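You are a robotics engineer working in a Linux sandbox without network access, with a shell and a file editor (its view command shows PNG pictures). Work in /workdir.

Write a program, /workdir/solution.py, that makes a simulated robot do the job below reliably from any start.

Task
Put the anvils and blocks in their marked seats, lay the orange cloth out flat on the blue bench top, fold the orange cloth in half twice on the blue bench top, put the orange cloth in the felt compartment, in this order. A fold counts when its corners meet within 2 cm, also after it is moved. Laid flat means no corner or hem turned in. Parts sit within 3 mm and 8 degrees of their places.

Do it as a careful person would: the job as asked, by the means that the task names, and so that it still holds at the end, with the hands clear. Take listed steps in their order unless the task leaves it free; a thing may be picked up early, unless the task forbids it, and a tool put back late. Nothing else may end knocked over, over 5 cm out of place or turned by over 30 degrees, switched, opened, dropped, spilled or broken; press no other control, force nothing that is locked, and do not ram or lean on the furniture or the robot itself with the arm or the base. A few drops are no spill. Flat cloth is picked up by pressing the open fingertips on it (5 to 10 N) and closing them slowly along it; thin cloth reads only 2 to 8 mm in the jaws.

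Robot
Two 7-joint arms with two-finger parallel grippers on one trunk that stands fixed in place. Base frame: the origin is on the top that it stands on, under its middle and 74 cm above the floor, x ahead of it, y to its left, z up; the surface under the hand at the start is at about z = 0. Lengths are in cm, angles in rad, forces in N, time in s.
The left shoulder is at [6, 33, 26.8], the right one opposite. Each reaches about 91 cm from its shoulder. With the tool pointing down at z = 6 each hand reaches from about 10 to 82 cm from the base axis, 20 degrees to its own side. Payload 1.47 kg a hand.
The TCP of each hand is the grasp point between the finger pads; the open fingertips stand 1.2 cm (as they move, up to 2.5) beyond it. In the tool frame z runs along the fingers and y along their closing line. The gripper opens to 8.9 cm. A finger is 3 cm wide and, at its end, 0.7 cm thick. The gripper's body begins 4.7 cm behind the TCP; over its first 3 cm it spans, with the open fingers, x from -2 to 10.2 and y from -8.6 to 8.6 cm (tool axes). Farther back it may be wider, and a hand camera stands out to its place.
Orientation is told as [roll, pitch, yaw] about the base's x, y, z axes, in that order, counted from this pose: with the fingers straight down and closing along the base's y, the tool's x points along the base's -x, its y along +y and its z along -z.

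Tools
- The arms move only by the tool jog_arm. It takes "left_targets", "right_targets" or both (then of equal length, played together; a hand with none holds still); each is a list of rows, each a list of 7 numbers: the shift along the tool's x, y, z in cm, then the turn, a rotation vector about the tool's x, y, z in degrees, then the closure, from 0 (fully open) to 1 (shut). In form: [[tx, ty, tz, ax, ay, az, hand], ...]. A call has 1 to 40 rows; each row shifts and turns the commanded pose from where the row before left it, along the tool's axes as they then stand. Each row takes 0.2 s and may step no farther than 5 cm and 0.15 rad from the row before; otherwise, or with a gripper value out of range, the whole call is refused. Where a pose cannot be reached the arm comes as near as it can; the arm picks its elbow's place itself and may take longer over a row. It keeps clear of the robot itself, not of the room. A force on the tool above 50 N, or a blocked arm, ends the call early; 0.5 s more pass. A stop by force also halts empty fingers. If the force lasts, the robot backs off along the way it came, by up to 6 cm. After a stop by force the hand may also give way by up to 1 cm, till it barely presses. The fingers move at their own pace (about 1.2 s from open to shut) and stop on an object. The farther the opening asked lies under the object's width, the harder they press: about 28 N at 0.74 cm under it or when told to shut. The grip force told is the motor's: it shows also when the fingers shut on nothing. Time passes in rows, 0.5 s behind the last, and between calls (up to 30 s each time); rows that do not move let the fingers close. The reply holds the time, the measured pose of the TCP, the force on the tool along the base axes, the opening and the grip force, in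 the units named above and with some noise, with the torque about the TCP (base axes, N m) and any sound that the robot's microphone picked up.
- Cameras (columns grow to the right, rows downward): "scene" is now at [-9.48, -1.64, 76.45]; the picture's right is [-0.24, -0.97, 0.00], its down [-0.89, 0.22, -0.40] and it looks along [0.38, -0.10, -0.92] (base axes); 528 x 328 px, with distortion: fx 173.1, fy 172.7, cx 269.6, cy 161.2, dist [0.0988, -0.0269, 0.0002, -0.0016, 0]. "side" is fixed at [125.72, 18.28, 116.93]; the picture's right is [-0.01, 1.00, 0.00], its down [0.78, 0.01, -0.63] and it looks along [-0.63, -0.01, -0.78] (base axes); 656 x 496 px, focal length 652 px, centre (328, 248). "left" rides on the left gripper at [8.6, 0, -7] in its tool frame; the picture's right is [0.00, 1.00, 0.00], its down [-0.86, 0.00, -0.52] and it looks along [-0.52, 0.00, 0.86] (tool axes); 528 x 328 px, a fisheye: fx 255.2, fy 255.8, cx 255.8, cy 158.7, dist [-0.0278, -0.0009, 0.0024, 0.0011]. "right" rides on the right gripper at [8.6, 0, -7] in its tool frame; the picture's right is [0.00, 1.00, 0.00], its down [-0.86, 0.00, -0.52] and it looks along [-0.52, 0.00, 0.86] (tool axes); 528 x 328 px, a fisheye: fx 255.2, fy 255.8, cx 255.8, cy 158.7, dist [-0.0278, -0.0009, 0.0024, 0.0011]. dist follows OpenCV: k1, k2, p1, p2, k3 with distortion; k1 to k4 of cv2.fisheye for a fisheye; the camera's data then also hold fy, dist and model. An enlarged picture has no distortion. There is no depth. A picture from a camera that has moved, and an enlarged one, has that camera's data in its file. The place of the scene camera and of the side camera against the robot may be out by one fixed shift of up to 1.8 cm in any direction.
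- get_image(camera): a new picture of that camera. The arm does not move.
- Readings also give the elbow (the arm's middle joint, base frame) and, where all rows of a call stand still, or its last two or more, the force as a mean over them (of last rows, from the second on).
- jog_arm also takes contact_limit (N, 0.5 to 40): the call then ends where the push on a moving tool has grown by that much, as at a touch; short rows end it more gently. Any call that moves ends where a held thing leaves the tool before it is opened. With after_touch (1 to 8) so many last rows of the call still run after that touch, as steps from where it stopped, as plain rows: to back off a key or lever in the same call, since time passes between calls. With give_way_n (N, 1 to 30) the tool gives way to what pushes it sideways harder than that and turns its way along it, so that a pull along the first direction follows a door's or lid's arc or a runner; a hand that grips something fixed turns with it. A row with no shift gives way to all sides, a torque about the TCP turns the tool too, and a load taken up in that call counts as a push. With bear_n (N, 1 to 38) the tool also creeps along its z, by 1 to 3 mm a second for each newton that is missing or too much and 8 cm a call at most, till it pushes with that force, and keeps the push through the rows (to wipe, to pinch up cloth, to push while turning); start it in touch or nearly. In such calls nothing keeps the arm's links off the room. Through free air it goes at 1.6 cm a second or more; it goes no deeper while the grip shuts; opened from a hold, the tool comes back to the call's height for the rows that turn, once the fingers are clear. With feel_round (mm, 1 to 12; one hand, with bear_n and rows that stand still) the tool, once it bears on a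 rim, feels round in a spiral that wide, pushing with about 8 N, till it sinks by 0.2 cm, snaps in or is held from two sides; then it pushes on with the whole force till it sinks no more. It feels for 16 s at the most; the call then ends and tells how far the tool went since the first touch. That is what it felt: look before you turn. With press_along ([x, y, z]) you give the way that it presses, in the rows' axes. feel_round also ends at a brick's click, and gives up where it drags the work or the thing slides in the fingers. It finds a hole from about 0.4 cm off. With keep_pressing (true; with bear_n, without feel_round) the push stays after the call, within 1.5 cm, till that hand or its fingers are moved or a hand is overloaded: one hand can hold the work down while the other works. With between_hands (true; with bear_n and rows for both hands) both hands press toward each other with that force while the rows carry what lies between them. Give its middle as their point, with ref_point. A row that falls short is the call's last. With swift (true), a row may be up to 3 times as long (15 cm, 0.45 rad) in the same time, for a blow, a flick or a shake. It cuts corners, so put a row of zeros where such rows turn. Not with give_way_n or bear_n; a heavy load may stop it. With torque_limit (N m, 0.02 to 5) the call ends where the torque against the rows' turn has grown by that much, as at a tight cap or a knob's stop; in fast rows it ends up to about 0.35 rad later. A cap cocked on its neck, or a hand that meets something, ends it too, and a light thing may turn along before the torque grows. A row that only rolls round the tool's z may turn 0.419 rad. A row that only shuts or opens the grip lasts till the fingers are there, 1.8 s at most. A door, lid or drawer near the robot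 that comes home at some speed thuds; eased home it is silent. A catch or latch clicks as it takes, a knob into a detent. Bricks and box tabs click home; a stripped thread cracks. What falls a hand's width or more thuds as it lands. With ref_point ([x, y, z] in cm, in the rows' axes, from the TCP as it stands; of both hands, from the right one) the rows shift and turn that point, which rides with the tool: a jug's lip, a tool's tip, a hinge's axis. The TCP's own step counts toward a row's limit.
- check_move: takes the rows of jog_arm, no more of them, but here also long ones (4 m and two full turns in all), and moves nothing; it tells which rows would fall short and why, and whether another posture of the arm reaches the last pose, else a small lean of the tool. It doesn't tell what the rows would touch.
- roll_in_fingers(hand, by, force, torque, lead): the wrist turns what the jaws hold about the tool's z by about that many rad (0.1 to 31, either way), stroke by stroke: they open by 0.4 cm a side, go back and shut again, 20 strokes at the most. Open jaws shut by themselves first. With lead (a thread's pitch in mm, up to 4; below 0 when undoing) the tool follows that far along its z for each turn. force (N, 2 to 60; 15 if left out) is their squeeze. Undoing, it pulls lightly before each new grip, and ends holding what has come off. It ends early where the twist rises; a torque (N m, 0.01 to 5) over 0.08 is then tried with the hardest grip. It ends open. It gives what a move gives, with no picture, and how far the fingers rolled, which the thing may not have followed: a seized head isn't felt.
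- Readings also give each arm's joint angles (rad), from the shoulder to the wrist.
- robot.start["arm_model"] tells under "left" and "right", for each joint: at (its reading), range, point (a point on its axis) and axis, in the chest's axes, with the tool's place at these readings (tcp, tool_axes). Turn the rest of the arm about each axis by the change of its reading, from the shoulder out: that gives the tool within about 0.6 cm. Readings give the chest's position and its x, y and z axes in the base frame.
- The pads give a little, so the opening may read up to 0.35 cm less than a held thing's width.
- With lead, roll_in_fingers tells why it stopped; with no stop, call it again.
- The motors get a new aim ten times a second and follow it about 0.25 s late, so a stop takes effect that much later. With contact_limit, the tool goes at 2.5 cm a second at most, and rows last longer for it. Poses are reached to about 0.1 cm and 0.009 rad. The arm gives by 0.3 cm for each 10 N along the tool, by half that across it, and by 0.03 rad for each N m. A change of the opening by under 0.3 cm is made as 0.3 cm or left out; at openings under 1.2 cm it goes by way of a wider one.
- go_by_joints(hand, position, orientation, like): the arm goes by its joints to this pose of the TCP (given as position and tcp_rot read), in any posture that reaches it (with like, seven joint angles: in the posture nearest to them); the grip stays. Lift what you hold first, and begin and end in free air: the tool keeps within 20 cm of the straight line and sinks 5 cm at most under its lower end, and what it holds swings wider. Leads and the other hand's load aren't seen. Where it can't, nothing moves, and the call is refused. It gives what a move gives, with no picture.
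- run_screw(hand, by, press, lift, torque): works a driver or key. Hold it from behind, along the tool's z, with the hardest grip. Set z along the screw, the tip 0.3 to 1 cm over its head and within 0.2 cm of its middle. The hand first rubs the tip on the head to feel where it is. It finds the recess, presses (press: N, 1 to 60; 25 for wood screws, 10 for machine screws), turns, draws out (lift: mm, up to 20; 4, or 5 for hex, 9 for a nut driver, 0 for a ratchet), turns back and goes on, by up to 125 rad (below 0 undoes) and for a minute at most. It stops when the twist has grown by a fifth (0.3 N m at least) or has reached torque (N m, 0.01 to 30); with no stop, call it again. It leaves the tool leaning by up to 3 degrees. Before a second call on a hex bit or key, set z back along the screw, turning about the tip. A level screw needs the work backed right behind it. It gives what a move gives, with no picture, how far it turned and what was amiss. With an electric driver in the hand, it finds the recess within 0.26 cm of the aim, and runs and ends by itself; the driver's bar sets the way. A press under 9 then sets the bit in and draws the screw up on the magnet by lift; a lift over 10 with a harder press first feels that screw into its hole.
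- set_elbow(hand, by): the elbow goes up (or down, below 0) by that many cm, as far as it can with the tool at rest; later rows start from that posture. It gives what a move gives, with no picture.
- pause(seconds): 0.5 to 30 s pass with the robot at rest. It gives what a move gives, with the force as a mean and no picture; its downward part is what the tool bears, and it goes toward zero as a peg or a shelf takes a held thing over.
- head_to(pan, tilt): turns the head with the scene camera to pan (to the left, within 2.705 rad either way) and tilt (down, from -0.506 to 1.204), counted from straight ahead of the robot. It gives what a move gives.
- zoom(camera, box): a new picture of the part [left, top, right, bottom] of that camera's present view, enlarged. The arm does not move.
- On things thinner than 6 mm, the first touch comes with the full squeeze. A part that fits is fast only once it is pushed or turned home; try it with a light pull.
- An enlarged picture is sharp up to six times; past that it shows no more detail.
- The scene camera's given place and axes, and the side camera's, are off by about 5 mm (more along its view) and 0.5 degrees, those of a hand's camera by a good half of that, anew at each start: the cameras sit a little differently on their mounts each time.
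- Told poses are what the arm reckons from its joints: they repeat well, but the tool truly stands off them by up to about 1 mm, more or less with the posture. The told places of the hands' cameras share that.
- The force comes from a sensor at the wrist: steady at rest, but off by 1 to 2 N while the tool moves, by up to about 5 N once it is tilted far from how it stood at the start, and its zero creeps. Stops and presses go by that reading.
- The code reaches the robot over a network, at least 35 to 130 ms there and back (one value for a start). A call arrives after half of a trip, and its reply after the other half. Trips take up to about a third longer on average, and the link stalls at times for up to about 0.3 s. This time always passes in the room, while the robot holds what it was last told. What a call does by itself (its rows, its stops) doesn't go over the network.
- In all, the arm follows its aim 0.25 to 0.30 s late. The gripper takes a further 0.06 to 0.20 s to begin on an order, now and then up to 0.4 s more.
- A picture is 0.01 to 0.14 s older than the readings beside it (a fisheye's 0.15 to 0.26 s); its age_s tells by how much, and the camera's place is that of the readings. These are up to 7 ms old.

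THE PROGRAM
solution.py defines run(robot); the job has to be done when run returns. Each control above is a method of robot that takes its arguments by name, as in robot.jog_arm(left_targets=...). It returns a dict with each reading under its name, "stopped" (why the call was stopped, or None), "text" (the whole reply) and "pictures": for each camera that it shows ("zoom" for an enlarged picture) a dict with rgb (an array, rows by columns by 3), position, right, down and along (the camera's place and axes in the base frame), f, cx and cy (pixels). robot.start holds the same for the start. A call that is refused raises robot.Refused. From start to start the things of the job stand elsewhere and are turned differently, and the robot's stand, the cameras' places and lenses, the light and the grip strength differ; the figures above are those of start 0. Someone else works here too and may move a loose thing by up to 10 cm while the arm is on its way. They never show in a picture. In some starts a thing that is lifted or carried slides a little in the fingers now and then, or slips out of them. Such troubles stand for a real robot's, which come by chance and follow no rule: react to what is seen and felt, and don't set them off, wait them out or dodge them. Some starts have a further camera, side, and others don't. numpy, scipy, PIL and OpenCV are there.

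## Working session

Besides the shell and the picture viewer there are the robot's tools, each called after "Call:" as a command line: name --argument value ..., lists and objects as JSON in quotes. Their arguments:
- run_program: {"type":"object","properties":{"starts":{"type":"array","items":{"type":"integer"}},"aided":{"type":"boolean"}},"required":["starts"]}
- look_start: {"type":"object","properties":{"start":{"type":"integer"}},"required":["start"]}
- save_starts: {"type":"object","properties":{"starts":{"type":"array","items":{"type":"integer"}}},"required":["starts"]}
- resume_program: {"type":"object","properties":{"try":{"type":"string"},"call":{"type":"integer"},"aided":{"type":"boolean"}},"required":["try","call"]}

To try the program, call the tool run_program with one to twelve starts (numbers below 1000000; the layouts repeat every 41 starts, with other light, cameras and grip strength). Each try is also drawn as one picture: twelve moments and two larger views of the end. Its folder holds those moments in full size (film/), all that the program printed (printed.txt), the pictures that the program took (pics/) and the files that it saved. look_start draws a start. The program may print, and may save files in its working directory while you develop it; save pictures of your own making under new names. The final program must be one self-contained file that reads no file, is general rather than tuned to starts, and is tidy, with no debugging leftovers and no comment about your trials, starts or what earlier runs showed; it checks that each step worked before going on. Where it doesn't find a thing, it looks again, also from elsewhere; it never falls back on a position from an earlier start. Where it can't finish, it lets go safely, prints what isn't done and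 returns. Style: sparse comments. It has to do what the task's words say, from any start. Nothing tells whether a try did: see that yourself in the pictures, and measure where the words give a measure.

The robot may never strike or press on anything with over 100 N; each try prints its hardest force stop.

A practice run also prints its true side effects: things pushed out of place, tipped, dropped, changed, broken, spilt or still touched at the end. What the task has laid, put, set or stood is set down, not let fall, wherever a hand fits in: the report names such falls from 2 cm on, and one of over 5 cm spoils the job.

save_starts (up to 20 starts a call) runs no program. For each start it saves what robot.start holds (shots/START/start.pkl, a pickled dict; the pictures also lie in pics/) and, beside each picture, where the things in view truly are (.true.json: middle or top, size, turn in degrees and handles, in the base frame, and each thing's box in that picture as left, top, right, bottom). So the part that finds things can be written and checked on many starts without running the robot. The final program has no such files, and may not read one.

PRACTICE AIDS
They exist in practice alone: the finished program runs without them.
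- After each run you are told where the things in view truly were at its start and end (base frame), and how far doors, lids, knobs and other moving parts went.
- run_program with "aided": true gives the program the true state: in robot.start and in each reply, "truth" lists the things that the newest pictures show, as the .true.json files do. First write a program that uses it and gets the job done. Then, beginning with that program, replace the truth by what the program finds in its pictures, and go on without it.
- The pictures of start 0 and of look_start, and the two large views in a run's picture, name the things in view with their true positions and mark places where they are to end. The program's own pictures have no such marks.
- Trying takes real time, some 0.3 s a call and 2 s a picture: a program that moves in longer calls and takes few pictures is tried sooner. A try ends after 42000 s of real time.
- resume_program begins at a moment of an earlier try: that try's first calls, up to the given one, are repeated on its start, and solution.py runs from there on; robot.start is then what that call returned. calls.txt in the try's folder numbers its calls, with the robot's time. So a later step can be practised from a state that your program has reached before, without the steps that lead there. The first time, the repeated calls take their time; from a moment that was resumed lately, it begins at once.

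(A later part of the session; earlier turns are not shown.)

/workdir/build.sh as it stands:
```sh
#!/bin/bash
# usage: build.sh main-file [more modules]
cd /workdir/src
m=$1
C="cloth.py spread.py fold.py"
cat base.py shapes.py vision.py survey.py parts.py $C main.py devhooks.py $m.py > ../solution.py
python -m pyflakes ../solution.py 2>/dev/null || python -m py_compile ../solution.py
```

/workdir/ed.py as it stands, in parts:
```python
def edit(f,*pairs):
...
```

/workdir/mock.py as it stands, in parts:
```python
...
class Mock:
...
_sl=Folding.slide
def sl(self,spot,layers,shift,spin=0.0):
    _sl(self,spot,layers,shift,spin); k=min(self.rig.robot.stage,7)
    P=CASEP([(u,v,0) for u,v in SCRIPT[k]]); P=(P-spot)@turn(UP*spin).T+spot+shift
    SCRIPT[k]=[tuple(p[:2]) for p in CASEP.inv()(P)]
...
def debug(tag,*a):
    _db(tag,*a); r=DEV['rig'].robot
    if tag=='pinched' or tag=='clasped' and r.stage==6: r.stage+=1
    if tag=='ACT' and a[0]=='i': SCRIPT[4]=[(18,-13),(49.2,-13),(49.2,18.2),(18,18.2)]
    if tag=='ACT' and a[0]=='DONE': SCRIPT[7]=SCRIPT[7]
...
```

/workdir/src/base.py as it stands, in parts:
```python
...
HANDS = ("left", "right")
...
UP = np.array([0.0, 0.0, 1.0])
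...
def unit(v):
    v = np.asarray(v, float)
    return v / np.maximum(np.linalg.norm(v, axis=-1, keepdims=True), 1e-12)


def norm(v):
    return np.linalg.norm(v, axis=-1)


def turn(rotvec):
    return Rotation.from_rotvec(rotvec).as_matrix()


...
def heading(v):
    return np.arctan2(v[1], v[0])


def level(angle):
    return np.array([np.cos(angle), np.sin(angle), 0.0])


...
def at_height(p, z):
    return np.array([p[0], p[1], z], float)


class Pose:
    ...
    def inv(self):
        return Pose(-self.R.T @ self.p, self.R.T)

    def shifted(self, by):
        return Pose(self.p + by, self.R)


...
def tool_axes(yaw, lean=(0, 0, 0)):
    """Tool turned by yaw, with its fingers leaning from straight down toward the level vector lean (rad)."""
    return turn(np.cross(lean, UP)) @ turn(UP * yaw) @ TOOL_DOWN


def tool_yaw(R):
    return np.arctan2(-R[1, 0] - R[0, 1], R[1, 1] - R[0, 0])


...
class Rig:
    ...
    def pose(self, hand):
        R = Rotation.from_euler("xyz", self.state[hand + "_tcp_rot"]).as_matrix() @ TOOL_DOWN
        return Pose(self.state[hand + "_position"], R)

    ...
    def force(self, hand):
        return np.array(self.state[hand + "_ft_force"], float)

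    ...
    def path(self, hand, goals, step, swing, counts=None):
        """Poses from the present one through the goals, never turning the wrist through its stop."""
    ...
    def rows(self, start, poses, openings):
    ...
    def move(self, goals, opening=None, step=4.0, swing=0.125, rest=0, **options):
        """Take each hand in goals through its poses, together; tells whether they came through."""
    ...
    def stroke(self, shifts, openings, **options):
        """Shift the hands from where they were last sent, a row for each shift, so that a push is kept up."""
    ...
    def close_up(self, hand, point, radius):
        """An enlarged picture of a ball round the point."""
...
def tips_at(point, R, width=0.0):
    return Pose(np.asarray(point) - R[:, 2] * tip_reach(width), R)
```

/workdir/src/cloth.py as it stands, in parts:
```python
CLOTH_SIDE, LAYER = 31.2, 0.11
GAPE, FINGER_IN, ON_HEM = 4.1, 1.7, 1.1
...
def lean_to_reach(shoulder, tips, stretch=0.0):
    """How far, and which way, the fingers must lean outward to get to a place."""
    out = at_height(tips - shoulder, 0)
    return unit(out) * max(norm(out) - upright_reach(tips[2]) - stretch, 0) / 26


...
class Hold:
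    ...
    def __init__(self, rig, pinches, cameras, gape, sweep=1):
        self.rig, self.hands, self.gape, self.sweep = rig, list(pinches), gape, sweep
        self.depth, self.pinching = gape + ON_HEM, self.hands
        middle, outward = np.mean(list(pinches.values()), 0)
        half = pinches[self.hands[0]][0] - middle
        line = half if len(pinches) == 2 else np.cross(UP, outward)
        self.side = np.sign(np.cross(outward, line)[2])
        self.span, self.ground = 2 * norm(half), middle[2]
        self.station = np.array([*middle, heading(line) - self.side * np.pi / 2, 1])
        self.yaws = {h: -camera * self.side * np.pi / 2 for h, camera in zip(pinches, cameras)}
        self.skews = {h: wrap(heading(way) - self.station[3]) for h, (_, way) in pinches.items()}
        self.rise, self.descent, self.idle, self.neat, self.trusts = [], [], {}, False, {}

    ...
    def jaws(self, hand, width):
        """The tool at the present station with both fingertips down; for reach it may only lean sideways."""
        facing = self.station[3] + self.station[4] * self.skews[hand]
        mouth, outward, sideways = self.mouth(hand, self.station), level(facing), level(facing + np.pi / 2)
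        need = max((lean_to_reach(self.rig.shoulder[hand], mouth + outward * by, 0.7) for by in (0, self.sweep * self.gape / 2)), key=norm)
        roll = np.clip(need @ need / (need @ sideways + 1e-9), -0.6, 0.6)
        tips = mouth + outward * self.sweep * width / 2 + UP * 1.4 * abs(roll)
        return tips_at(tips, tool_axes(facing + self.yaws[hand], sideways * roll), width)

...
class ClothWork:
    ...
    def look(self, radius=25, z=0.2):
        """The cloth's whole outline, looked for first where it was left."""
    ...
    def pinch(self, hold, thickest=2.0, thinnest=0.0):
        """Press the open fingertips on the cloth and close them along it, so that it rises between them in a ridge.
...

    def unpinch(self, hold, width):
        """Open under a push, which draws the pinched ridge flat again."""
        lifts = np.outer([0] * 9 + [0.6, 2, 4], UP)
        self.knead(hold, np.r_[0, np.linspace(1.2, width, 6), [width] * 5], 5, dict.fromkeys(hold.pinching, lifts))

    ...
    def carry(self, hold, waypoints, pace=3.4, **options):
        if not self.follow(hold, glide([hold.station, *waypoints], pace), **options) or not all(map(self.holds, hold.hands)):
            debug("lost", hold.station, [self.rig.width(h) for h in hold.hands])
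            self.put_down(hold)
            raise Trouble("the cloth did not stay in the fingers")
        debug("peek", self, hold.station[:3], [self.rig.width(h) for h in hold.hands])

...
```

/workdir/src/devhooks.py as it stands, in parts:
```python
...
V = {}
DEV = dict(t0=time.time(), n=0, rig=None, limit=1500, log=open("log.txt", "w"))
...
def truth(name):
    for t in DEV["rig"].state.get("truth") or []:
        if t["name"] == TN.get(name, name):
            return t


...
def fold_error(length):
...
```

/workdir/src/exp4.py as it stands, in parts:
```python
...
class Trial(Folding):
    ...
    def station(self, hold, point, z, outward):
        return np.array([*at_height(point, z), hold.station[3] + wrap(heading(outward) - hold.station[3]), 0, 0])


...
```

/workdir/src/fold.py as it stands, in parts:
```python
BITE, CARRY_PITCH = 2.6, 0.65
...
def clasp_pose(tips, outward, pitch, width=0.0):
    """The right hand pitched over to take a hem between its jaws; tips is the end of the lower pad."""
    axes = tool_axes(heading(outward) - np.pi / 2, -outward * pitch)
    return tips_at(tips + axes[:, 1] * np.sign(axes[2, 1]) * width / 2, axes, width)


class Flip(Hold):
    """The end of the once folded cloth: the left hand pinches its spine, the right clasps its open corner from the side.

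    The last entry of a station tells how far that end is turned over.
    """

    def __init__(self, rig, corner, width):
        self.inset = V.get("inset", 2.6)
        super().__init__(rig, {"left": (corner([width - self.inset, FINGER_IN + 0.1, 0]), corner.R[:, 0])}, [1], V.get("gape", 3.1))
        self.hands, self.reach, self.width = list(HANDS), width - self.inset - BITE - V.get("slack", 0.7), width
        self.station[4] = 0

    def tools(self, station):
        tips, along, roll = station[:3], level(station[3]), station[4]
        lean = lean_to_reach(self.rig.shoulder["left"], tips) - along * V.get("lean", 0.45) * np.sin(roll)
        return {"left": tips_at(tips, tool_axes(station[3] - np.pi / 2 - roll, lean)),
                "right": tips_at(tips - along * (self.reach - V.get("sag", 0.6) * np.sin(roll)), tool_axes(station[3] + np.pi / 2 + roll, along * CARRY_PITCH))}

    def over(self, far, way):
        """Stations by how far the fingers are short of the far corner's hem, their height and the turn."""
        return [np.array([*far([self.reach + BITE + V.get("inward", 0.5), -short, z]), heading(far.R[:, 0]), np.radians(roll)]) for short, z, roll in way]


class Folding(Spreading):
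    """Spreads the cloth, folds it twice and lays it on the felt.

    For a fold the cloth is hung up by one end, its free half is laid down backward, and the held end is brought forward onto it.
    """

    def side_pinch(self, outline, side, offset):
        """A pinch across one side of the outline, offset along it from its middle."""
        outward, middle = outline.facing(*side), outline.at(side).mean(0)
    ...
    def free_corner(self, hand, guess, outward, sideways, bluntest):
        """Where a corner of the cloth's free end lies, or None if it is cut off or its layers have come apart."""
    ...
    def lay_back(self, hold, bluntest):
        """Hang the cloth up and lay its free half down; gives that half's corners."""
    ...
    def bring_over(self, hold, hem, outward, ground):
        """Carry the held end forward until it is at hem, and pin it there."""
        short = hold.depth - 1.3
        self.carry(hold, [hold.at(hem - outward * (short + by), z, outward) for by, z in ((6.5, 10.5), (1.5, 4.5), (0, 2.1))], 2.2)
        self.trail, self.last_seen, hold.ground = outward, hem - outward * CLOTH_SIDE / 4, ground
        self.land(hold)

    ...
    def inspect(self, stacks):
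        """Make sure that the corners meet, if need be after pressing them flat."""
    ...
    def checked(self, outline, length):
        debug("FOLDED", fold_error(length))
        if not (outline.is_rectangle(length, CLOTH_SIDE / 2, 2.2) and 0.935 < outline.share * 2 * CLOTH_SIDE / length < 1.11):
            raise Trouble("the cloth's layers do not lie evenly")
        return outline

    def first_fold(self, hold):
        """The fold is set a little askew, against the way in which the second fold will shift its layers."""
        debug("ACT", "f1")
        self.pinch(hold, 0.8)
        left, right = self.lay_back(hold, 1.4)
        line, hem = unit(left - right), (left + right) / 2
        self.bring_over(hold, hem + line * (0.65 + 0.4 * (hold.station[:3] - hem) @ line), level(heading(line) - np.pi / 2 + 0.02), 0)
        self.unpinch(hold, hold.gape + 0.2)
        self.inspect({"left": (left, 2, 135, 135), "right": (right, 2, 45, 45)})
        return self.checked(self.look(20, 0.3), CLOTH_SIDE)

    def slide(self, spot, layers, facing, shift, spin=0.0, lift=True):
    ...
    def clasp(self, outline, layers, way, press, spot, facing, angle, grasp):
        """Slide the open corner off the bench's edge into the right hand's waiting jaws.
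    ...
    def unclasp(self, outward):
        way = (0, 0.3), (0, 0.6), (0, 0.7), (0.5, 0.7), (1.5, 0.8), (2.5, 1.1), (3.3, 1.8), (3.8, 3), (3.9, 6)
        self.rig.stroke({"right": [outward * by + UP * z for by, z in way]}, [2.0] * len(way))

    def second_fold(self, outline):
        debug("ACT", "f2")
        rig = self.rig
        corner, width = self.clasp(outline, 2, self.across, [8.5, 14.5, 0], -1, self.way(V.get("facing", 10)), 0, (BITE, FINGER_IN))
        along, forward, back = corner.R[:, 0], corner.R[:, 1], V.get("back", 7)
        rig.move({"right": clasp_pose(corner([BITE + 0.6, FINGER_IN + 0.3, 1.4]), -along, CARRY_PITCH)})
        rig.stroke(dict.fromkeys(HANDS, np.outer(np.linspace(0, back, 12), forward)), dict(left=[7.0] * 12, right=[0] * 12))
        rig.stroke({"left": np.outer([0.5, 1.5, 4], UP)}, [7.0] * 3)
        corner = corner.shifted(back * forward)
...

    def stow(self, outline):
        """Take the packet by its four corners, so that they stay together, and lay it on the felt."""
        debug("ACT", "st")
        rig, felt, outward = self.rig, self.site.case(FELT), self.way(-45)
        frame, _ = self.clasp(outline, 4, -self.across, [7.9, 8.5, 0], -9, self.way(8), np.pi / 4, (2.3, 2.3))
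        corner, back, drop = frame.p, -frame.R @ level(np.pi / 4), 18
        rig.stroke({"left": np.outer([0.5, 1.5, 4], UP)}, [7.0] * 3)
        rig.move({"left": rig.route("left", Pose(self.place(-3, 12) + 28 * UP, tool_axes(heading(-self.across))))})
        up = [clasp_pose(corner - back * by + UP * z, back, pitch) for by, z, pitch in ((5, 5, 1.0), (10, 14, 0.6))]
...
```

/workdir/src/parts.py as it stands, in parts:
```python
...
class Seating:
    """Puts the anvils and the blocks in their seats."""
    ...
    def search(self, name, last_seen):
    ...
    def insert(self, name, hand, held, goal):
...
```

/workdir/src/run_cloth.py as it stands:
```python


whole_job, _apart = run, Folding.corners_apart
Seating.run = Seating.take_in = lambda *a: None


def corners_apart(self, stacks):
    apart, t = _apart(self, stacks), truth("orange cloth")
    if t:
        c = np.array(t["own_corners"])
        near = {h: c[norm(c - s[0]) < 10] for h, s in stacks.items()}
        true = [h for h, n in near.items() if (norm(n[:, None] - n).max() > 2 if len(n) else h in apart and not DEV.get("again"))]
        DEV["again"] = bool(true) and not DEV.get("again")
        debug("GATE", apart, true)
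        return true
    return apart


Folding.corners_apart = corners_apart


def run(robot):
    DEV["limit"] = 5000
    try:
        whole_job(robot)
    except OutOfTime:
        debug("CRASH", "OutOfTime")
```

View /workdir/pics/m.png

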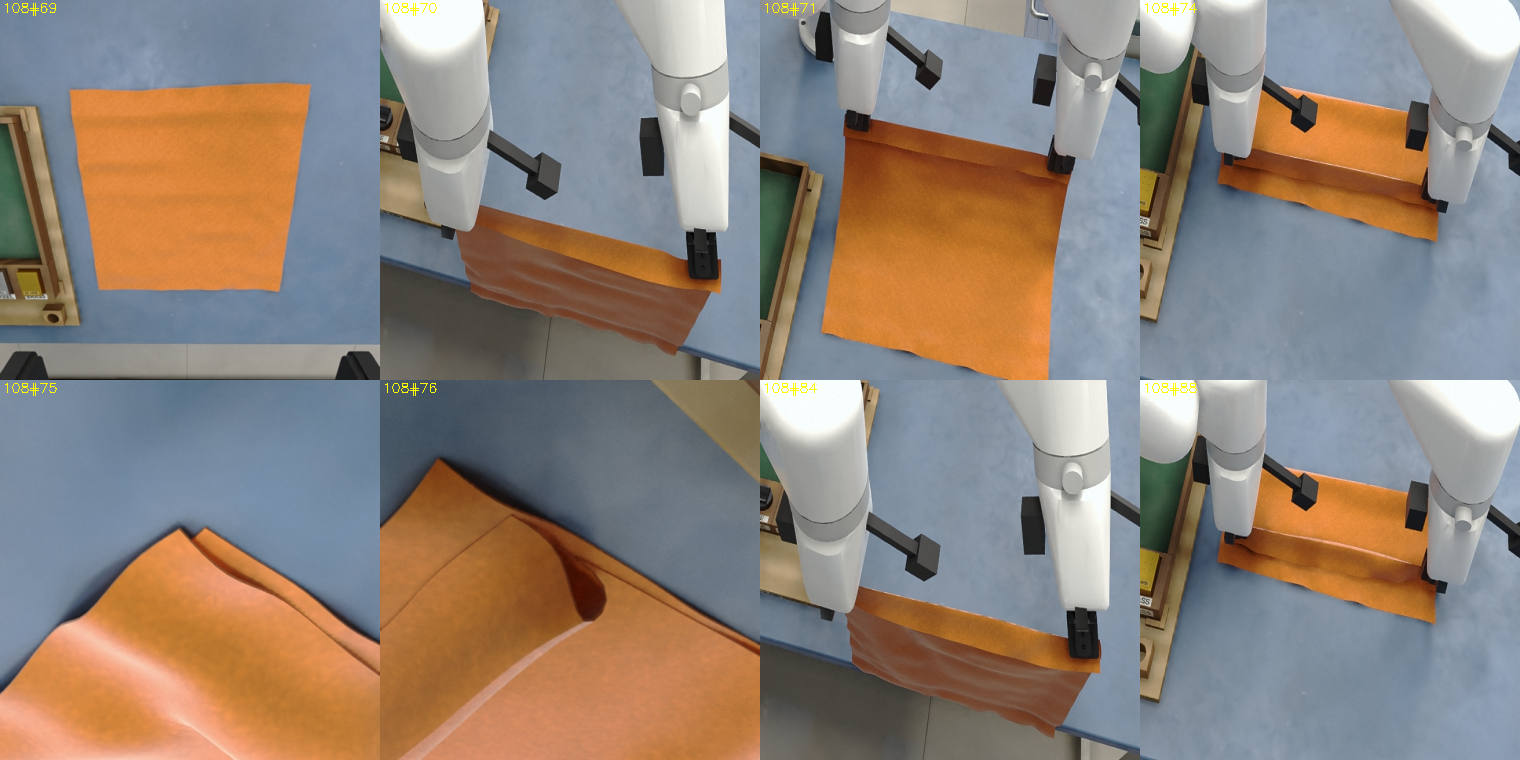

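```bash
cd /workdir; cat > t27.py <<'EOF'
import sys,re,numpy as np,ast,glob
np.set_printoptions(precision=2,suppress=True,linewidth=200)
for run in sys.argv[1:]:
  for fn in sorted(glob.glob(f'runs/{run}_start*/log.txt')):
    L=[l.split('] ',1)[-1] for l in open(fn).read().split('\n') if ' jog:' not in l]
    for i,t in enumerate(L):
        if t.startswith('ACT: f1'):
            j=next((k for k in range(i+1,len(L)) if L[k].startswith(('FOLDED','TROUBLE'))),len(L)); rows=L[i:j]
            cs=[k for k,r in enumerate(rows) if r.startswith('corner')]
            if len(cs)<2: continue
            T=lambda r:np.array(ast.literal_eval(re.search(r'\((\[\[.*?\]\]), ',r)[1]))
            C=T(rows[cs[-1]]); o=np.argsort(C[:,2]); ids=sorted(o[:2],key=lambda i:C[i,0])+sorted(o[2:],key=lambda i:C[i,0])
            S=[T(r)[ids] for r in rows[cs[-1]:] if '([[' in r and not r.startswith('hand')]
            if len(S)<3: continue
            A,B,E=S[0],S[1],S[2]
            D=[np.array([float(x) for x in re.findall(r'-?\d+\.\d*',r.replace('float64',''))]) for r in rows if r.startswith('down') and 'left' in r and 'right' in r]
            d0,d1=D[0],D[-1]
            print(re.search(r'start(\d+)',fn)[1].rjust(3),'bottom dv',(E-B)[:2,1],'top dv',(E-B)[2:,1],'B top-bot',(B[2:]-B[:2])[:,1],'pinch R',d0[[8,9]],'L',d0[[2,3]],'| land R',d1[6:10],'L',d1[:4])
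EOF
python t27.py 037
```

```text
103 bottom dv [-2.  -0.7] top dv [-3.6 -4.3] B top-bot [0.9 4.4] pinch R [4.4  0.09] L [2.9  0.11] | land R [ 0.4  -1.    4.    0.03] L [-0.3  -0.5   3.4   0.05]
103 bottom dv [-0.3 -0.7] top dv [-3.2 -3.4] B top-bot [2.2 3.2] pinch R [3.5  0.01] L [ 2.2  -0.02] | land R [ 0.2 -0.6  4.4 -0. ] L [-1.1  -0.6   4.   -0.06]
107 bottom dv [-0.1 -0.7] top dv [-3.3 -3.4] B top-bot [2.7 3.3] pinch R [2.6  0.01] L [7.1  0.03] | land R [-0.1  -0.4   4.    0.01] L [-0.4  -0.8   6.9  -0.06]
107 bottom dv [-0.3 -0.7] top dv [-2.7 -3.2] B top-bot [2.7 3.6] pinch R [ 3.6  -0.02] L [ 5.1  -0.13] | land R [ 0.5 -0.7  4.2  0. ] L [-0.3  0.3  5.2 -0.2]
107 bottom dv [ 0.1 -0.7] top dv [-3.6 -2.5] B top-bot [3.2 2.8] pinch R [4.9  0.01] L [ 4.7  -0.07] | land R [ 0.5  -0.7   3.8   0.09] L [-0.3   0.1   5.7  -0.11]
108 bottom dv [-3.9 -1.6] top dv [-4.1 -3.1] B top-bot [2.  1.9] pinch R [2.6 0. ] L [4.6  0.03] | land R [0.5  0.   4.3  0.01] L [-0.8 -0.8  3.8 -0.1]
108 bottom dv [-3.9 -0.6] top dv [-4.4 -3. ] B top-bot [2.2 1.4] pinch R [2.7  0.05] L [2.5  0.01] | land R [ 0.5   0.5   3.5  -0.04] L [-1.6  -2.4   3.8  -0.03]
108 bottom dv [-3.8 -0.5] top dv [-4.1 -3.4] B top-bot [2.4 3.3] pinch R [1.9  0.03] L [3.4  0.09] | land R [ 0.4  -0.6   3.7  -0.02] L [-0.7  -0.8   4.3  -0.03]
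108 bottom dv [-4.1 -0.8] top dv [-4.3 -3.7] B top-bot [2.6 3.6] pinch R [ 2.9  -0.02] L [ 2.6  -0.02] | land R [-0.4  -1.    3.2  -0.02] L [-0.5  -0.5   4.4  -0.03]
108 bottom dv [-3.7 -0.4] top dv [-4.  -3.6] B top-bot [2.6 3.3] pinch R [2.1  0.02] L [ 3.   -0.06] | land R [-0.2  -1.    4.3  -0.05] L [-1.4  -1.2   4.1  -0.08]
108 bottom dv [-4.8 -0.2] top dv [-4.5 -3.4] B top-bot [2.9 3.4] pinch R [1.8  0.02] L [ 1.5  -0.08] | land R [-0.3  -1.1   3.5   0.01] L [-0.7  -0.7   3.   -0.11]
108 bottom dv [-0.4 -0.3] top dv [-3.7 -3.1] B top-bot [1.9 3.6] pinch R [2.   0.09] L [ 1.9  -0.12] | land R [ 0.   -1.    2.2   0.03] L [-1.2   0.6   3.4  -0.18]
108 bottom dv [ 0.  -0.8] top dv [-3.6 -3.5] B top-bot [2.7 4.1] pinch R [2.3  0.01] L [ 2.1  -0.09] | land R [ 0.6  -0.3   2.7   0.06] L [-0.9   0.2   2.9  -0.18]
110 bottom dv [-0.3 -0.5] top dv [-3.6 -4.1] B top-bot [2.6 4.2] pinch R [3.9  0.02] L [5.2 0. ] | land R [ 0.5  -0.6   4.7   0.08] L [-0.7 -0.3  6.1 -0.1]
110 bottom dv [-1.   0.7] top dv [-4.3  1.3] B top-bot [3.6 4.3] pinch R [3.6  0.12] L [ 6.2  -0.06] | land R [2.  0.5 4.1 0.1] L [-1.1  -1.8   8.2  -0.08]
110 bottom dv [-0.2 -0.9] top dv [-2.5 -4.1] B top-bot [2.5 4.3] pinch R [4.1 0.1] L [ 2.7  -0.08] | land R [ 1.2  -0.7   4.8   0.11] L [-0.6  -0.5   5.   -0.16]
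110 bottom dv [-0.7 -0.4] top dv [-4.2 -3.3] B top-bot [3.4 3.5] pinch R [4.8  0.11] L [ 4.6  -0.05] | land R [ 1.6  -1.1   5.    0.13] L [-1.   -0.1   5.4  -0.06]
111 bottom dv [-2.9 -2.3] top dv [-3.7 -3.9] B top-bot [1.9 2.5] pinch R [ 2.6  -0.11] L [ 3.4 -0.1] | land R [ 0.2  0.4  4.9 -0.1] L [-1.3  -1.5   4.5  -0.03]
111 bottom dv [-3.9 -0.4] top dv [-5.6 -4.1] B top-bot [2.1 3.3] pinch R [ 3.4  -0.04] L [4.3  0.04] | land R [-0.1  -0.5   5.2  -0.09] L [ 0.3   0.4   3.8  -0.05]
111 bottom dv [-0.2 -0.8] top dv [-3. -4.] B top-bot [1.8 3.9] pinch R [ 3.5  -0.13] L [2.5  0.01] | land R [ 0.4  -0.2   3.4  -0.07] L [-0.2  -0.4   3.8  -0.06]
111 bottom dv [-0.5 -0.2] top dv [-3.1 -3.1] B top-bot [1.8 3.6] pinch R [ 2.   -0.01] L [1.7  0.03] | land R [-0.5  -0.1   3.7  -0.08] L [ 0.    0.1   3.8  -0.02]
111 bottom dv [-0.2 -0.8] top dv [-3.1 -3.1] B top-bot [2.  3.4] pinch R [ 3.2  -0.03] L [ 3.9 -0. ] | land R [ 0.7  -0.2   5.2  -0.01] L [ 0.8  -0.7   4.2   0.02]
 82 bottom dv [ 0.5 -0.7] top dv [-2.8 -3.3] B top-bot [2.2 3.3] pinch R [3.3  0.06] L [ 3.9  -0.02] | land R [-0.2  -0.6   4.9  -0.06] L [ 0.2  -0.4   3.8  -0.03]
 82 bottom dv [-0.9 -0.2] top dv [-3.4 -3.9] B top-bot [2.3 4.2] pinch R [ 2.1  -0.04] L [2.9  0.06] | land R [-0.6  -0.5   3.1  -0.07] L [ 0.2  -0.7   3.5   0.07]
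 83 bottom dv [-0.1 -0.7] top dv [-3.1 -3.5] B top-bot [2.4 3.7] pinch R [ 4.3  -0.06] L [4.6  0.04] | land R [ 0.7 -0.8  4.7  0. ] L [-0.6   0.1   3.7  -0.12]
 83 bottom dv [-0.7 -0.9] top dv [-4.6 -3.3] B top-bot [3.7 3.8] pinch R [3.8  0.04] L [ 3.9  -0.02] | land R [-0.2  -0.7   4.8  -0.05] L [-0.5   0.    5.2  -0.05]
 84 bottom dv [-0.2 -0.7] top dv [-3.1 -3.3] B top-bot [2.8 3.2] pinch R [ 3.9 -0. ] L [2.8  0.09] | land R [ 0.6  -0.4   3.5   0.05] L [ 0.9  -0.5   3.7   0.02]
 84 bottom dv [-0.6 -0.8] top dv [-3.5 -4.1] B top-bot [2.7 4.1] pinch R [ 2.5  -0.01] L [2.3  0.11] | land R [ 0.6  -0.8   4.1   0.03] L [ 0.   -0.9   4.6   0.07]
 84 bottom dv [ 0.1 -0.7] top dv [-3.3 -4.2] B top-bot [2.6 4.3] pinch R [5.7  0.07] L [2.7  0.22] | land R [ 0.7  -0.4   4.7   0.06] L [ 0.8  -0.9   3.4   0.14]
 84 bottom dv [-4.5 -0.3] top dv [-6.  -3.9] B top-bot [2.6 4. ] pinch R [3.3  0.04] L [4.  0.2] | land R [ 0.9  -1.    5.7   0.08] L [ 1.2  -0.5   4.5   0.08]
 96 bottom dv [-0.4 -0.5] top dv [-3.2 -2.7] B top-bot [2.2 2.9] pinch R [ 3.8  -0.04] L [2.7  0.03] | land R [-0.1  -0.9   4.5  -0.04] L [-0.9   0.2   4.8  -0.08]
 96 bottom dv [-1.2 -0.5] top dv [-4.2 -3.2] B top-bot [3.2 3.7] pinch R [ 3.5  -0.03] L [ 3.4  -0.12] | land R [-0.5  -1.    3.2  -0.01] L [-0.9   0.3   3.8  -0.08]
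 97 bottom dv [-0.5 -0.9] top dv [-3.5 -3.1] B top-bot [2.8 2.9] pinch R [2.9  0.13] L [1.4  0.06] | land R [ 1.   -0.8   3.6   0.14] L [ 0.   -0.2   3.5  -0.01]
 97 bottom dv [-1.3 -0.8] top dv [-4.9 -3.4] B top-bot [3.4 3.3] pinch R [3.8  0.15] L [ 3.2  -0.06] | land R [ 1.8  -0.5   4.8   0.11] L [-0.7  -0.9   4.9  -0.01]
 98 bottom dv [-0.7 -0.7] top dv [-4.4 -3. ] B top-bot [3.3 3.2] pinch R [5.3  0.12] L [4.   0.01] | land R [ 0.6  -0.5   3.7   0.01] L [-0.5  -0.2   4.7  -0.06]
 98 bottom dv [-1.3 -2. ] top dv [-3.9 -3.5] B top-bot [2.6 3.3] pinch R [3.2  0.04] L [4.4  0.06] | land R [ 0.7  -1.1   4.    0.06] L [-1.2  -0.7   5.7  -0.09]
 98 bottom dv [-0.6 -1.1] top dv [-3.3 -2.9] B top-bot [2.4 2.7] pinch R [ 3.   -0.01] L [4.4  0.13] | land R [ 0.9  -0.4   2.5   0.02] L [-0.3  -1.    5.7   0.01]
 98 bottom dv [-0.4 -0.4] top dv [-3.1 -3.1] B top-bot [2.1 3.6] pinch R [2.4  0.02] L [2.   0.07] | land R [ 0.4  -0.5   3.5   0.02] L [ 0.5  -0.5   3.6   0.05]
```

```bash
cd /workdir; cp src/fold.py src/fold_v7.txt; cat ed.py; cat > /tmp/e1.py <<'EOF'
import sys; sys.path.insert(0,'/workdir')
from ed import edit
edit('/workdir/src/fold.py',
(("class Flip(Hold):","class Folding("),'''class Flip(Hold):
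    """The end of the once folded cloth: the left hand pinches its spine, the right clasps its open corner from the side.

    The last entry of a station tells how far that end is turned over.
    """

    TURNED = 9.4

    def __init__(self, rig, corner, width):
        super().__init__(rig, {"left": (corner([width - 2.6, FINGER_IN + 0.1, 0]), corner.R[:, 0])}, [1], 3.1)
        self.hands, self.inset, self.station[4] = list(HANDS), width - 2.6, 0

    def widen(self, by):
        super().widen(by)
        self.inset -= by

    def tools(self, station):
        tips, along, roll = station[:3], level(station[3]), np.pi * station[4] / self.TURNED
        lean = lean_to_reach(self.rig.shoulder["left"], tips) - along * 0.45 * np.sin(roll)
        apart = self.inset - BITE - 0.7 - 0.6 * np.sin(roll)
        return {"left": tips_at(tips, tool_axes(station[3] - np.pi / 2 - roll, lean)),
                "right": tips_at(tips - along * apart, tool_axes(station[3] + np.pi / 2 + roll, along * CARRY_PITCH))}

    def over(self, far, way):
        """Stations by how far the fingers are short of the far corner's hem, their height and the share of the turn."""
        return [np.array([*far([self.inset - 0.2, -short, z]), heading(far.R[:, 0]), self.TURNED * share]) for short, z, share in way]


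'''),
(("    def first_fold(self, hold):","        self.unpinch(hold, hold.gape + 0.2)"),'''    def first_fold(self, hold):
        """Hang the cloth up by one hem, lay its free half down backward and bring the hem forward onto it."""
        debug("ACT", "f1")
        self.pinch(hold, 0.8)
        left, right = self.lay_back(hold, 1.4)
        line, hem = unit(left - right), (left + right) / 2
        DEV["f1"] = DEV.get("f1", V.get("odd", 0)) + 1
        hold.cant = 0.012 if DEV["f1"] % 2 else 0.004
        debug("cant", hold.cant)
        self.bring_over(hold, hem + line * (0.05 + 0.4 * (hold.station[:3] - hem) @ line), np.cross(line, UP), 0)
'''),
("self.unpinch(hold, hold.gape + 0.2)","self.unpinch(hold, hold.gape + 0.2, 8)"),
(("    def second_fold(self, outline):","    def stow(self"),'''    def take_end(self, outline):
        """Turn the strip to lie across the bench and take hold of its end; gives the hold and the far open corner."""
        rig = self.rig
        corner, width = self.clasp(outline, 2, self.across, [8.5, 14.5, 0], -1, self.way(10), 0, (BITE, FINGER_IN))
        along, forward = corner.R[:, 0], corner.R[:, 1]
        rig.move({"right": clasp_pose(corner([BITE + 0.6, FINGER_IN + 0.3, 1.4]), -along, CARRY_PITCH)})
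        rig.stroke(dict.fromkeys(HANDS, np.outer(np.linspace(0, 7, 12), forward)), dict(left=[7.0] * 12, right=[0] * 12))
        rig.stroke({"left": np.outer([0.5, 1.5, 4], UP)}, [7.0] * 3)
        corner = corner.shifted(7 * forward)
        debug("peek", self, corner([8, 15, 0]), self.site.case.inv()(corner.p))
        hold = Flip(rig, corner, width)
        self.last_seen = corner([8, 15, 0])
        self.pinch(hold, 0.9)
        debug("hand", dict(keep=1, view=rig.close_up("left", hold.station[:3], 5)))
        return hold, corner.shifted(CLOTH_SIDE * forward)

    def stroke_out(self, hold):
        """While the right hand pins the turned end, the left lets go and strokes it flat toward the spine."""
        rig, along = self.rig, level(hold.station[3])
        tool, mouth = rig.pose("left"), at_height(hold.station[:3], 0)
        way = [(0, 1.0, 0), (0, 0.8, 1.2), (-0.2, 0.8, 2.2), (-0.4, 0.8, 3), (-0.5, 0.6, 3), (-0.5, 0.4, 3), (-0.5, 0.2, 3),
               *[(by, 0.2, 3) for by in (-0.5, *np.linspace(-0.5, 2.6, 8), 2.6)]]
        left = [tips_at(mouth + along * (by + w / 2) + UP * z, tool_axes(tool_yaw(tool.R)), w).p - tool.p for by, z, w in way]
        rig.stroke(dict(left=left, right=np.outer(np.minimum(np.arange(len(way)) / 5, 1), -0.7 * UP)),
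                   dict(left=[w for *_, w in way], right=[0] * len(way)))

    def second_fold(self, outline):
        """Turn one end over onto the other like a page, aiming anew at the far corner on the way."""
        debug("ACT", "f2")
        rig, (hold, far) = self.rig, self.take_end(outline)
        along, forward, apex = far.R[:, 0], far.R[:, 1], V.get("apex", 15.2)
        for hand, way in (("left", [(29, 2.5, 0.06), (26.4, 7, 0.25), (21.2, apex - 2.6, 0.4), (15.6, apex, 0.5)]),
                          ("right", [(10, apex - 1.8, 0.64), (4.7, 7.8, 0.8)])):
            self.carry(hold, hold.over(far, way), 1.5, rest=2)
            seen = self.free_corner(hand, far.p, forward, -along, 2.2)
            far = far if seen is None else Pose(seen, far.R)
        self.carry(hold, hold.over(far, [(2.4, 3.8, 0.93), (1.8, 1.4, 1)]), 1.5, rest=2)
        debug("hand", dict(keep=1, view=rig.close_up("left", hold.station[:3], 7)))
        self.stroke_out(hold)
        debug("peek", self, far([8, -8, 0]), rig.force("left"), rig.force("right"))
        rig.stroke({"right": [0.2 * UP, 0.5 * UP]}, [0, 0])
        self.unclasp(-along)
        debug("joints", rig.state["right_joint angles"], self.site.case.inv()(rig.state["right_elbow"]), rig.state["left_joint angles"])
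        rig.stroke({"left": np.outer([0.5, 2, 5], UP)}, [3] * 3)
        debug("peek", self, far([8, -8, 0]))
        self.last_seen = far([8, -8, 0])
        self.inspect({"right": (far.p, 4, -35, -15)})
        return self.checked(self.look(14, 0.3), CLOTH_SIDE / 2)

'''),
)
edit('/workdir/src/cloth.py',
("self.rise, self.descent, self.idle, self.neat, self.trusts = [], [], {}, False, {}","self.rise, self.descent, self.idle, self.neat, self.trusts, self.cant = [], [], {}, False, {}, 0.0"),
("tool_axes(facing + self.yaws[hand], sideways * roll), width)","tool_axes(facing + self.yaws[hand], sideways * roll + outward * self.cant), width)"),
("def unpinch(self, hold, width):","def unpinch(self, hold, width, force=5):"),
("[width] * 5], 5, dict","[width] * 5], force, dict"),
)
EOF
python /tmp/e1.py; grep -n "first_fold" -A16 src/fold.py | head -40; cat mock.py | head -80
```

```text
def edit(f,*pairs):
    s=open(f).read()
    for old,new in pairs:
        if isinstance(old,tuple):
            a=s.index(old[0]); old=s[a:s.index(old[1],a)] if old[1] else s[a:]
        assert s.count(old)==1,(old,s.count(old))
        s=s.replace(old,new)
    open(f,'w').write(s)
174:    def first_fold(self, hold):
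175-        """Hang the cloth up by one hem, lay its free half down backward and bring the hem forward onto it."""
176-        debug("ACT", "f1")
177-        self.pinch(hold, 0.8)
178-        left, right = self.lay_back(hold, 1.4)
179-        line, hem = unit(left - right), (left + right) / 2
180-        DEV["f1"] = DEV.get("f1", V.get("odd", 0)) + 1
181-        hold.cant = 0.012 if DEV["f1"] % 2 else 0.004
182-        debug("cant", hold.cant)
183-        self.bring_over(hold, hem + line * (0.05 + 0.4 * (hold.station[:3] - hem) @ line), np.cross(line, UP), 0)
184-        self.unpinch(hold, hold.gape + 0.2, 8)
185-        self.inspect({"left": (left, 2, 135, 135), "right": (right, 2, 45, 45)})
186-        return self.checked(self.look(20, 0.3), CLOTH_SIDE)
187-
188-    def slide(self, spot, layers, facing, shift, spin=0.0, lift=True):
189-        """Press the open fingertips on the folded cloth and move it over the bench as one piece."""
190-        rig = self.rig
--
335:                packet = self.second_fold(self.first_fold(hold))
336-                self.steps_done = 2
337-                return self.stow(packet)
338-            except (Trouble, self.rig.robot.Refused) as trouble:
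339-                self.recover(trouble)
"""dry run of the cloth code: kinematics only, scripted outlines"""
import os,pickle,sys
os.makedirs('/tmp/mock',exist_ok=True); os.chdir('/tmp/mock')
exec(compile(open('/workdir/solution.py').read(),'/workdir/solution.py','exec'))
CASEP=Pose([27.635,-1.495,0],turn(UP*np.pi/4))
SCRIPT=[[(30,-8),(45,-6),(48,8),(34,8)],[(26,-8),(48,-4),(50,18),(27,21)],[(17,17),(33,-8),(50,16)],[(18,-13),(48,-13),(47,14),(44,16),(18,17.5)],[(18,-13),(47,-13),(49.2,-10.8),(49.2,18.2),(18,18.2)],[(16.8,-5.8),(47.5,-5.8),(47.5,9.5),(16.8,9.5)],[(18,-5),(33.6,-5),(33.6,10.6),(18,10.6)],[(-7.8,-5),(7.8,-5),(7.8,10.6),(-7.8,10.6)]]
class Mock:
    class Refused(Exception): pass
    def __init__(s):
        s.start=pickle.load(open('/workdir/shots/%s/start.pkl'%(sys.argv[1] if len(sys.argv)>1 else 0),'rb')); s.s=dict(s.start); s.stage=0; s.closed=False; s.r=Rig(s)
    def jog_arm(s,left_targets=None,right_targets=None,**o):
        for h,rows in (('left',left_targets),('right',right_targets)):
            if rows is None: continue
            assert 1<=len(rows)<=40
            s.r.state=s.s; P=s.r.pose(h)
            for r in rows:
                assert norm(np.array(r[:3]))<=5 and norm(np.radians(r[3:6]))<=(.15 if norm(np.array(r[:5]))>1e-6 else .419) and 0<=r[6]<=1,r
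                P=P@Pose(r[:3],turn(np.radians(r[3:6])))
                w=s.r.wrist_turn(h,P)
            s.s[h+'_position']=P.p.tolist(); s.s[h+'_tcp_rot']=Rotation.from_matrix(P.R@TOOL_DOWN).as_euler('xyz').tolist()
            s.s[h+'_width']=max([.2,.2,.2,.2,.2,.42,.8,.8][min(s.stage,7)],(1-r[6])*8.9); s.s[h+'_joint angles']=[0]*6+[w*SIDE[h]]
            s.low=min(getattr(s,'low',9),min((1-r[6])*8.9 for r in rows)); s.s[h+'_ft_force']=[0,0,max(0,(tip_reach(s.s[h+'_width'])-P.p[2]+.1)/.03)]
            n=len(rows)
        c=rows[-1][6]==1 if rows else left_targets[-1][6]==1
        if s.stage>8: raise OutOfTime()
        s.closed=c; s.s['time']+=n*.2+.7
        s.s.update(stopped=None,text=''); return dict(s.s)
    def check_move(s,**k): return dict(text='every row is in reach')
    def get_image(s,camera):
        s.r.state=s.s; P=s.r.pose(camera); p=dict(s.start['pictures'][camera])
        R=P.R@np.array([[0,1,0],[-.856,0,-.517],[-.517,0,.856]]).T
        p.update(position=P(CAMERA_AT),right=R[:,0],down=R[:,1],along=R[:,2]); return dict(pictures={camera:p})
    def zoom(s,camera,box):
        p=s.get_image(camera)['pictures'][camera]; k=528/(box[2]-box[0])*.9
        p.update(model=None,f=p['f']*k,fy=p['f']*k,cx=(p['cx']-(box[0]+box[2])/2)*k+264,cy=(p['cy']-(box[1]+box[3])/2)*k+264,rgb=np.full((528,528,3),(90,120,170),np.uint8))
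        q=View(p).project(CASEP([(u,v,.6+1.8*(s.stage>6)) for u,v in SCRIPT[min(s.stage,7)]]))
        cv2.fillPoly(p['rgb'],[np.clip(q,-5e3,5e3).astype(np.int32)],(220,130,30)); return dict(pictures=dict(zoom=p))
def fake_site(self,rig):
    self.rig=rig; self.case=CASEP; self.views=[]; b=self.bench=Bench.__new__(Bench); b.plan=Plan(CASEP.p,85,.5)
    q=CASEP.inv()(b.plan.points); b.map=clearance((abs(q[...,0]-15.1)<60)&(abs(q[...,1]-9.1)<35.5),.5)
Site.__init__=fake_site
Seating.__init__=lambda *a:None; Seating.run=lambda *a:None
Folding.free_corner=lambda s,h,g,*a:g
CNT=iter([3,3,0,0,3,3,0,0,3,0]+[0]*99)
layer_corners=lambda v,c,*a:np.array([c,c+next(CNT)])
peek=lambda *a:None
Folding.find_brink=lambda *a:-26.8; Site.measure=lambda *a:None
_sl=Folding.slide
def sl(self,spot,layers,shift,spin=0.0):
    _sl(self,spot,layers,shift,spin); k=min(self.rig.robot.stage,7)
    P=CASEP([(u,v,0) for u,v in SCRIPT[k]]); P=(P-spot)@turn(UP*spin).T+spot+shift
    SCRIPT[k]=[tuple(p[:2]) for p in CASEP.inv()(P)]
Folding.slide=sl
_db=debug
def debug(tag,*a):
    _db(tag,*a); r=DEV['rig'].robot
    if tag=='pinched' or tag=='clasped' and r.stage==6: r.stage+=1
    if tag=='ACT' and a[0]=='i': SCRIPT[4]=[(18,-13),(49.2,-13),(49.2,18.2),(18,18.2)]
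    if tag=='ACT' and a[0]=='DONE': SCRIPT[7]=SCRIPT[7]
run(Mock())
print(*[l[:900 if 'CRASH' in l else 150] for l in open('log.txt') if ' jog:' not in l and 'peek' not in l and 'ed: {' not in l and 'down:' not in l and ' no:' not in l and 'hand:' not in l and 'closed' not in l and 'slid' not in l][-int(os.environ.get('N',70)):],sep='')
```

```bash
cd /workdir; python - <<'EOF'
from ed import edit
edit('mock.py',("def sl(self,spot,layers,shift,spin=0.0):\n    _sl(self,spot,layers,shift,spin)","def sl(self,spot,layers,facing,shift,spin=0.0,lift=True):\n    _sl(self,spot,layers,facing,shift,spin,lift)"),
("[.2,.2,.2,.2,.2,.42,.8,.8]","[.2,.2,.2,.2,.2,.22,.42,.42]"),("CNT=iter([3,3,0,0,3,3,0,0,3,0]+[0]*99)","CNT=iter([0]*99)"))
open('src/run_cloth.py','w').write('''

whole_job, _apart, _run = run, Folding.corners_apart, Folding.run
Seating.run = Seating.take_in = lambda *a: None


def corners_apart(self, stacks):
    apart, t = _apart(self, stacks), truth("orange cloth")
    if t:
        c = np.array(t["own_corners"])
        near = {h: c[norm(c - s[0]) < 10] for h, s in stacks.items()}
        true = [h for h, n in near.items() if (norm(n[:, None] - n).max() > 2 if len(n) else h in apart and not DEV.get("again"))]
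        DEV["again"] = bool(true) and not DEV.get("again")
        debug("GATE", apart, true)
        return true
    return apart


def again(self):
    for k in range(DEV.get("cycles", 9)):
        self.deadline = 1e9
        _run(self)
        debug("ACT", "DONE", fold_error(15))


Folding.corners_apart, Folding.run = corners_apart, again


def run(robot):
    DEV["limit"] = 2700
    odd = int(sum(robot.start["left_joint angles"]) * 1000) % 2
    V.update(odd=odd, apex=14.5 if odd else 15.2)
    debug("V", V)
    try:
        whole_job(robot)
    except OutOfTime:
        debug("CRASH", "OutOfTime")
''')
edit('mock.py',("run(Mock())","DEV['cycles']=1\nrun(Mock())"))
EOF
./build.sh run_cloth; N=32 python mock.py
```

```text
Traceback (most recent call last):
  File "/workdir/mock.py", line 61, in <module>
    run(Mock())
    ~~~^^^^^^^^
  File "/workdir/solution.py", line 2321, in run
    debug("V", V)
    ~~~~~^^^^^^^^
  File "/workdir/mock.py", line 56, in debug
    _db(tag,*a); r=DEV['rig'].robot
                   ^^^^^^^^^^^^^^^^
AttributeError: 'NoneType' object has no attribute 'robot'
```

```bash
cd /workdir; sed -i "s/_db(tag,\*a); r=DEV\['rig'\].robot/_db(tag,*a); r=DEV['rig'] and DEV['rig'].robot/" mock.py; N=32 python mock.py; wc -l solution.py
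```

```text
The parts are seated and the folded cloth is in the felt compartment.
[157 1] square: 0.00 0.00
[157 1] cant: 0.01
[170 1] front: #19 left 2 SPREAD 0.00 None None
[170 1] front: #20 right 2 SPREAD 0.00 None None
[176 2] look: #21 474.30 [[15.0, 30.8, 15.0, 30.9], [0.1, 0.2, 0.1, 0.2], [1.7, 1.7, 1.7, 1.7]] None
[176 2] FOLDED: None
[176 2] ACT: f2
[190 2] look: #22 474.52 [[30.9, 15.1, 30.1, 15.2], [0.2, 0.2, 0.1, 0.5], [1.7, 1.7, 1.7, 1.8]] None
[192 2] look: #23 475.08 [[15.2, 30.7, 15.1, 30.6], [0.1, 0.1, 0.2, 0.1], [1.7, 1.7, 1.7, 1.7]] None
[192 2] FOLDED: None
[192 2] edge: -26.80 [ 32.53 -25.66   0.  ] 10.11 15.36 5.56
[202 2] waiting: [ 0.    0.   59.41] [0, 0, 0, 0, 0, 0, np.float64(0.8896298273679362)] [-0. -0.  0.]
[214 2] clasped: 0.22 [ 0.    0.   56.47]
[230 2] pinched: [0.22] [0.0]
[250 2] joints: [0, 0, 0, 0, 0, 0, np.float64(-1.5677906832139774)] [-39.2   -7.21  56.49] [0, 0, 0, 0, 0, 0, np.float64(-0.6444394690258832)]
[255 2] front: #34 right 2 SPREAD 0.00 None None
[261 2] look: #35 176.44 [[15.9, 12.7, 15.6, 9.4], [0.1, 0.1, 0.1, 0.0], [1.9, 1.4, 1.7, 1.6]] None
[263 2] look: #36 243.45 [[15.4, 15.2, 15.4, 15.5], [0.2, 0.1, 0.2, 0.1], [1.7, 1.7, 1.7, 1.7]] None
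[263 2] FOLDED: None
[263 2] ACT: st
[278 2] look: #37 248.61 [[15.5, 15.6, 15.6, 15.7], [0.0, 0.2, 0.2, 0.2], [1.7, 1.6, 1.7, 1.6]] None
[278 2] FOLDED: None
[278 2] edge: -26.80 [ 24.37 -25.68   0.  ] 7.46 15.82 5.37
[287 2] waiting: [ 0.    0.   59.41] [0, 0, 0, 0, 0, 0, np.float64(-0.05192882577017244)] [ 0. -0.  0.]
[298 2] clasped: 0.42 [ 0.    0.   56.92]
[320 2] ACT: i [ 7.35 -4.55  2.24]
[334 2] front: #44 right 2 SPREAD 0.00 None None
[345 2] look: #45 247.61 [[15.6, 15.6, 15.6, 15.4], [0.1, 0.1, 0.2, 0.0], [1.6, 1.7, 1.7, 1.7]] None
[345 2] FOLDED: None
[345 2] STOWED: [7.91 7.94 1.8 ] None
[345 2] ACT: DONE None
[354 2] ACT: DONE None

2325 solution.py
```

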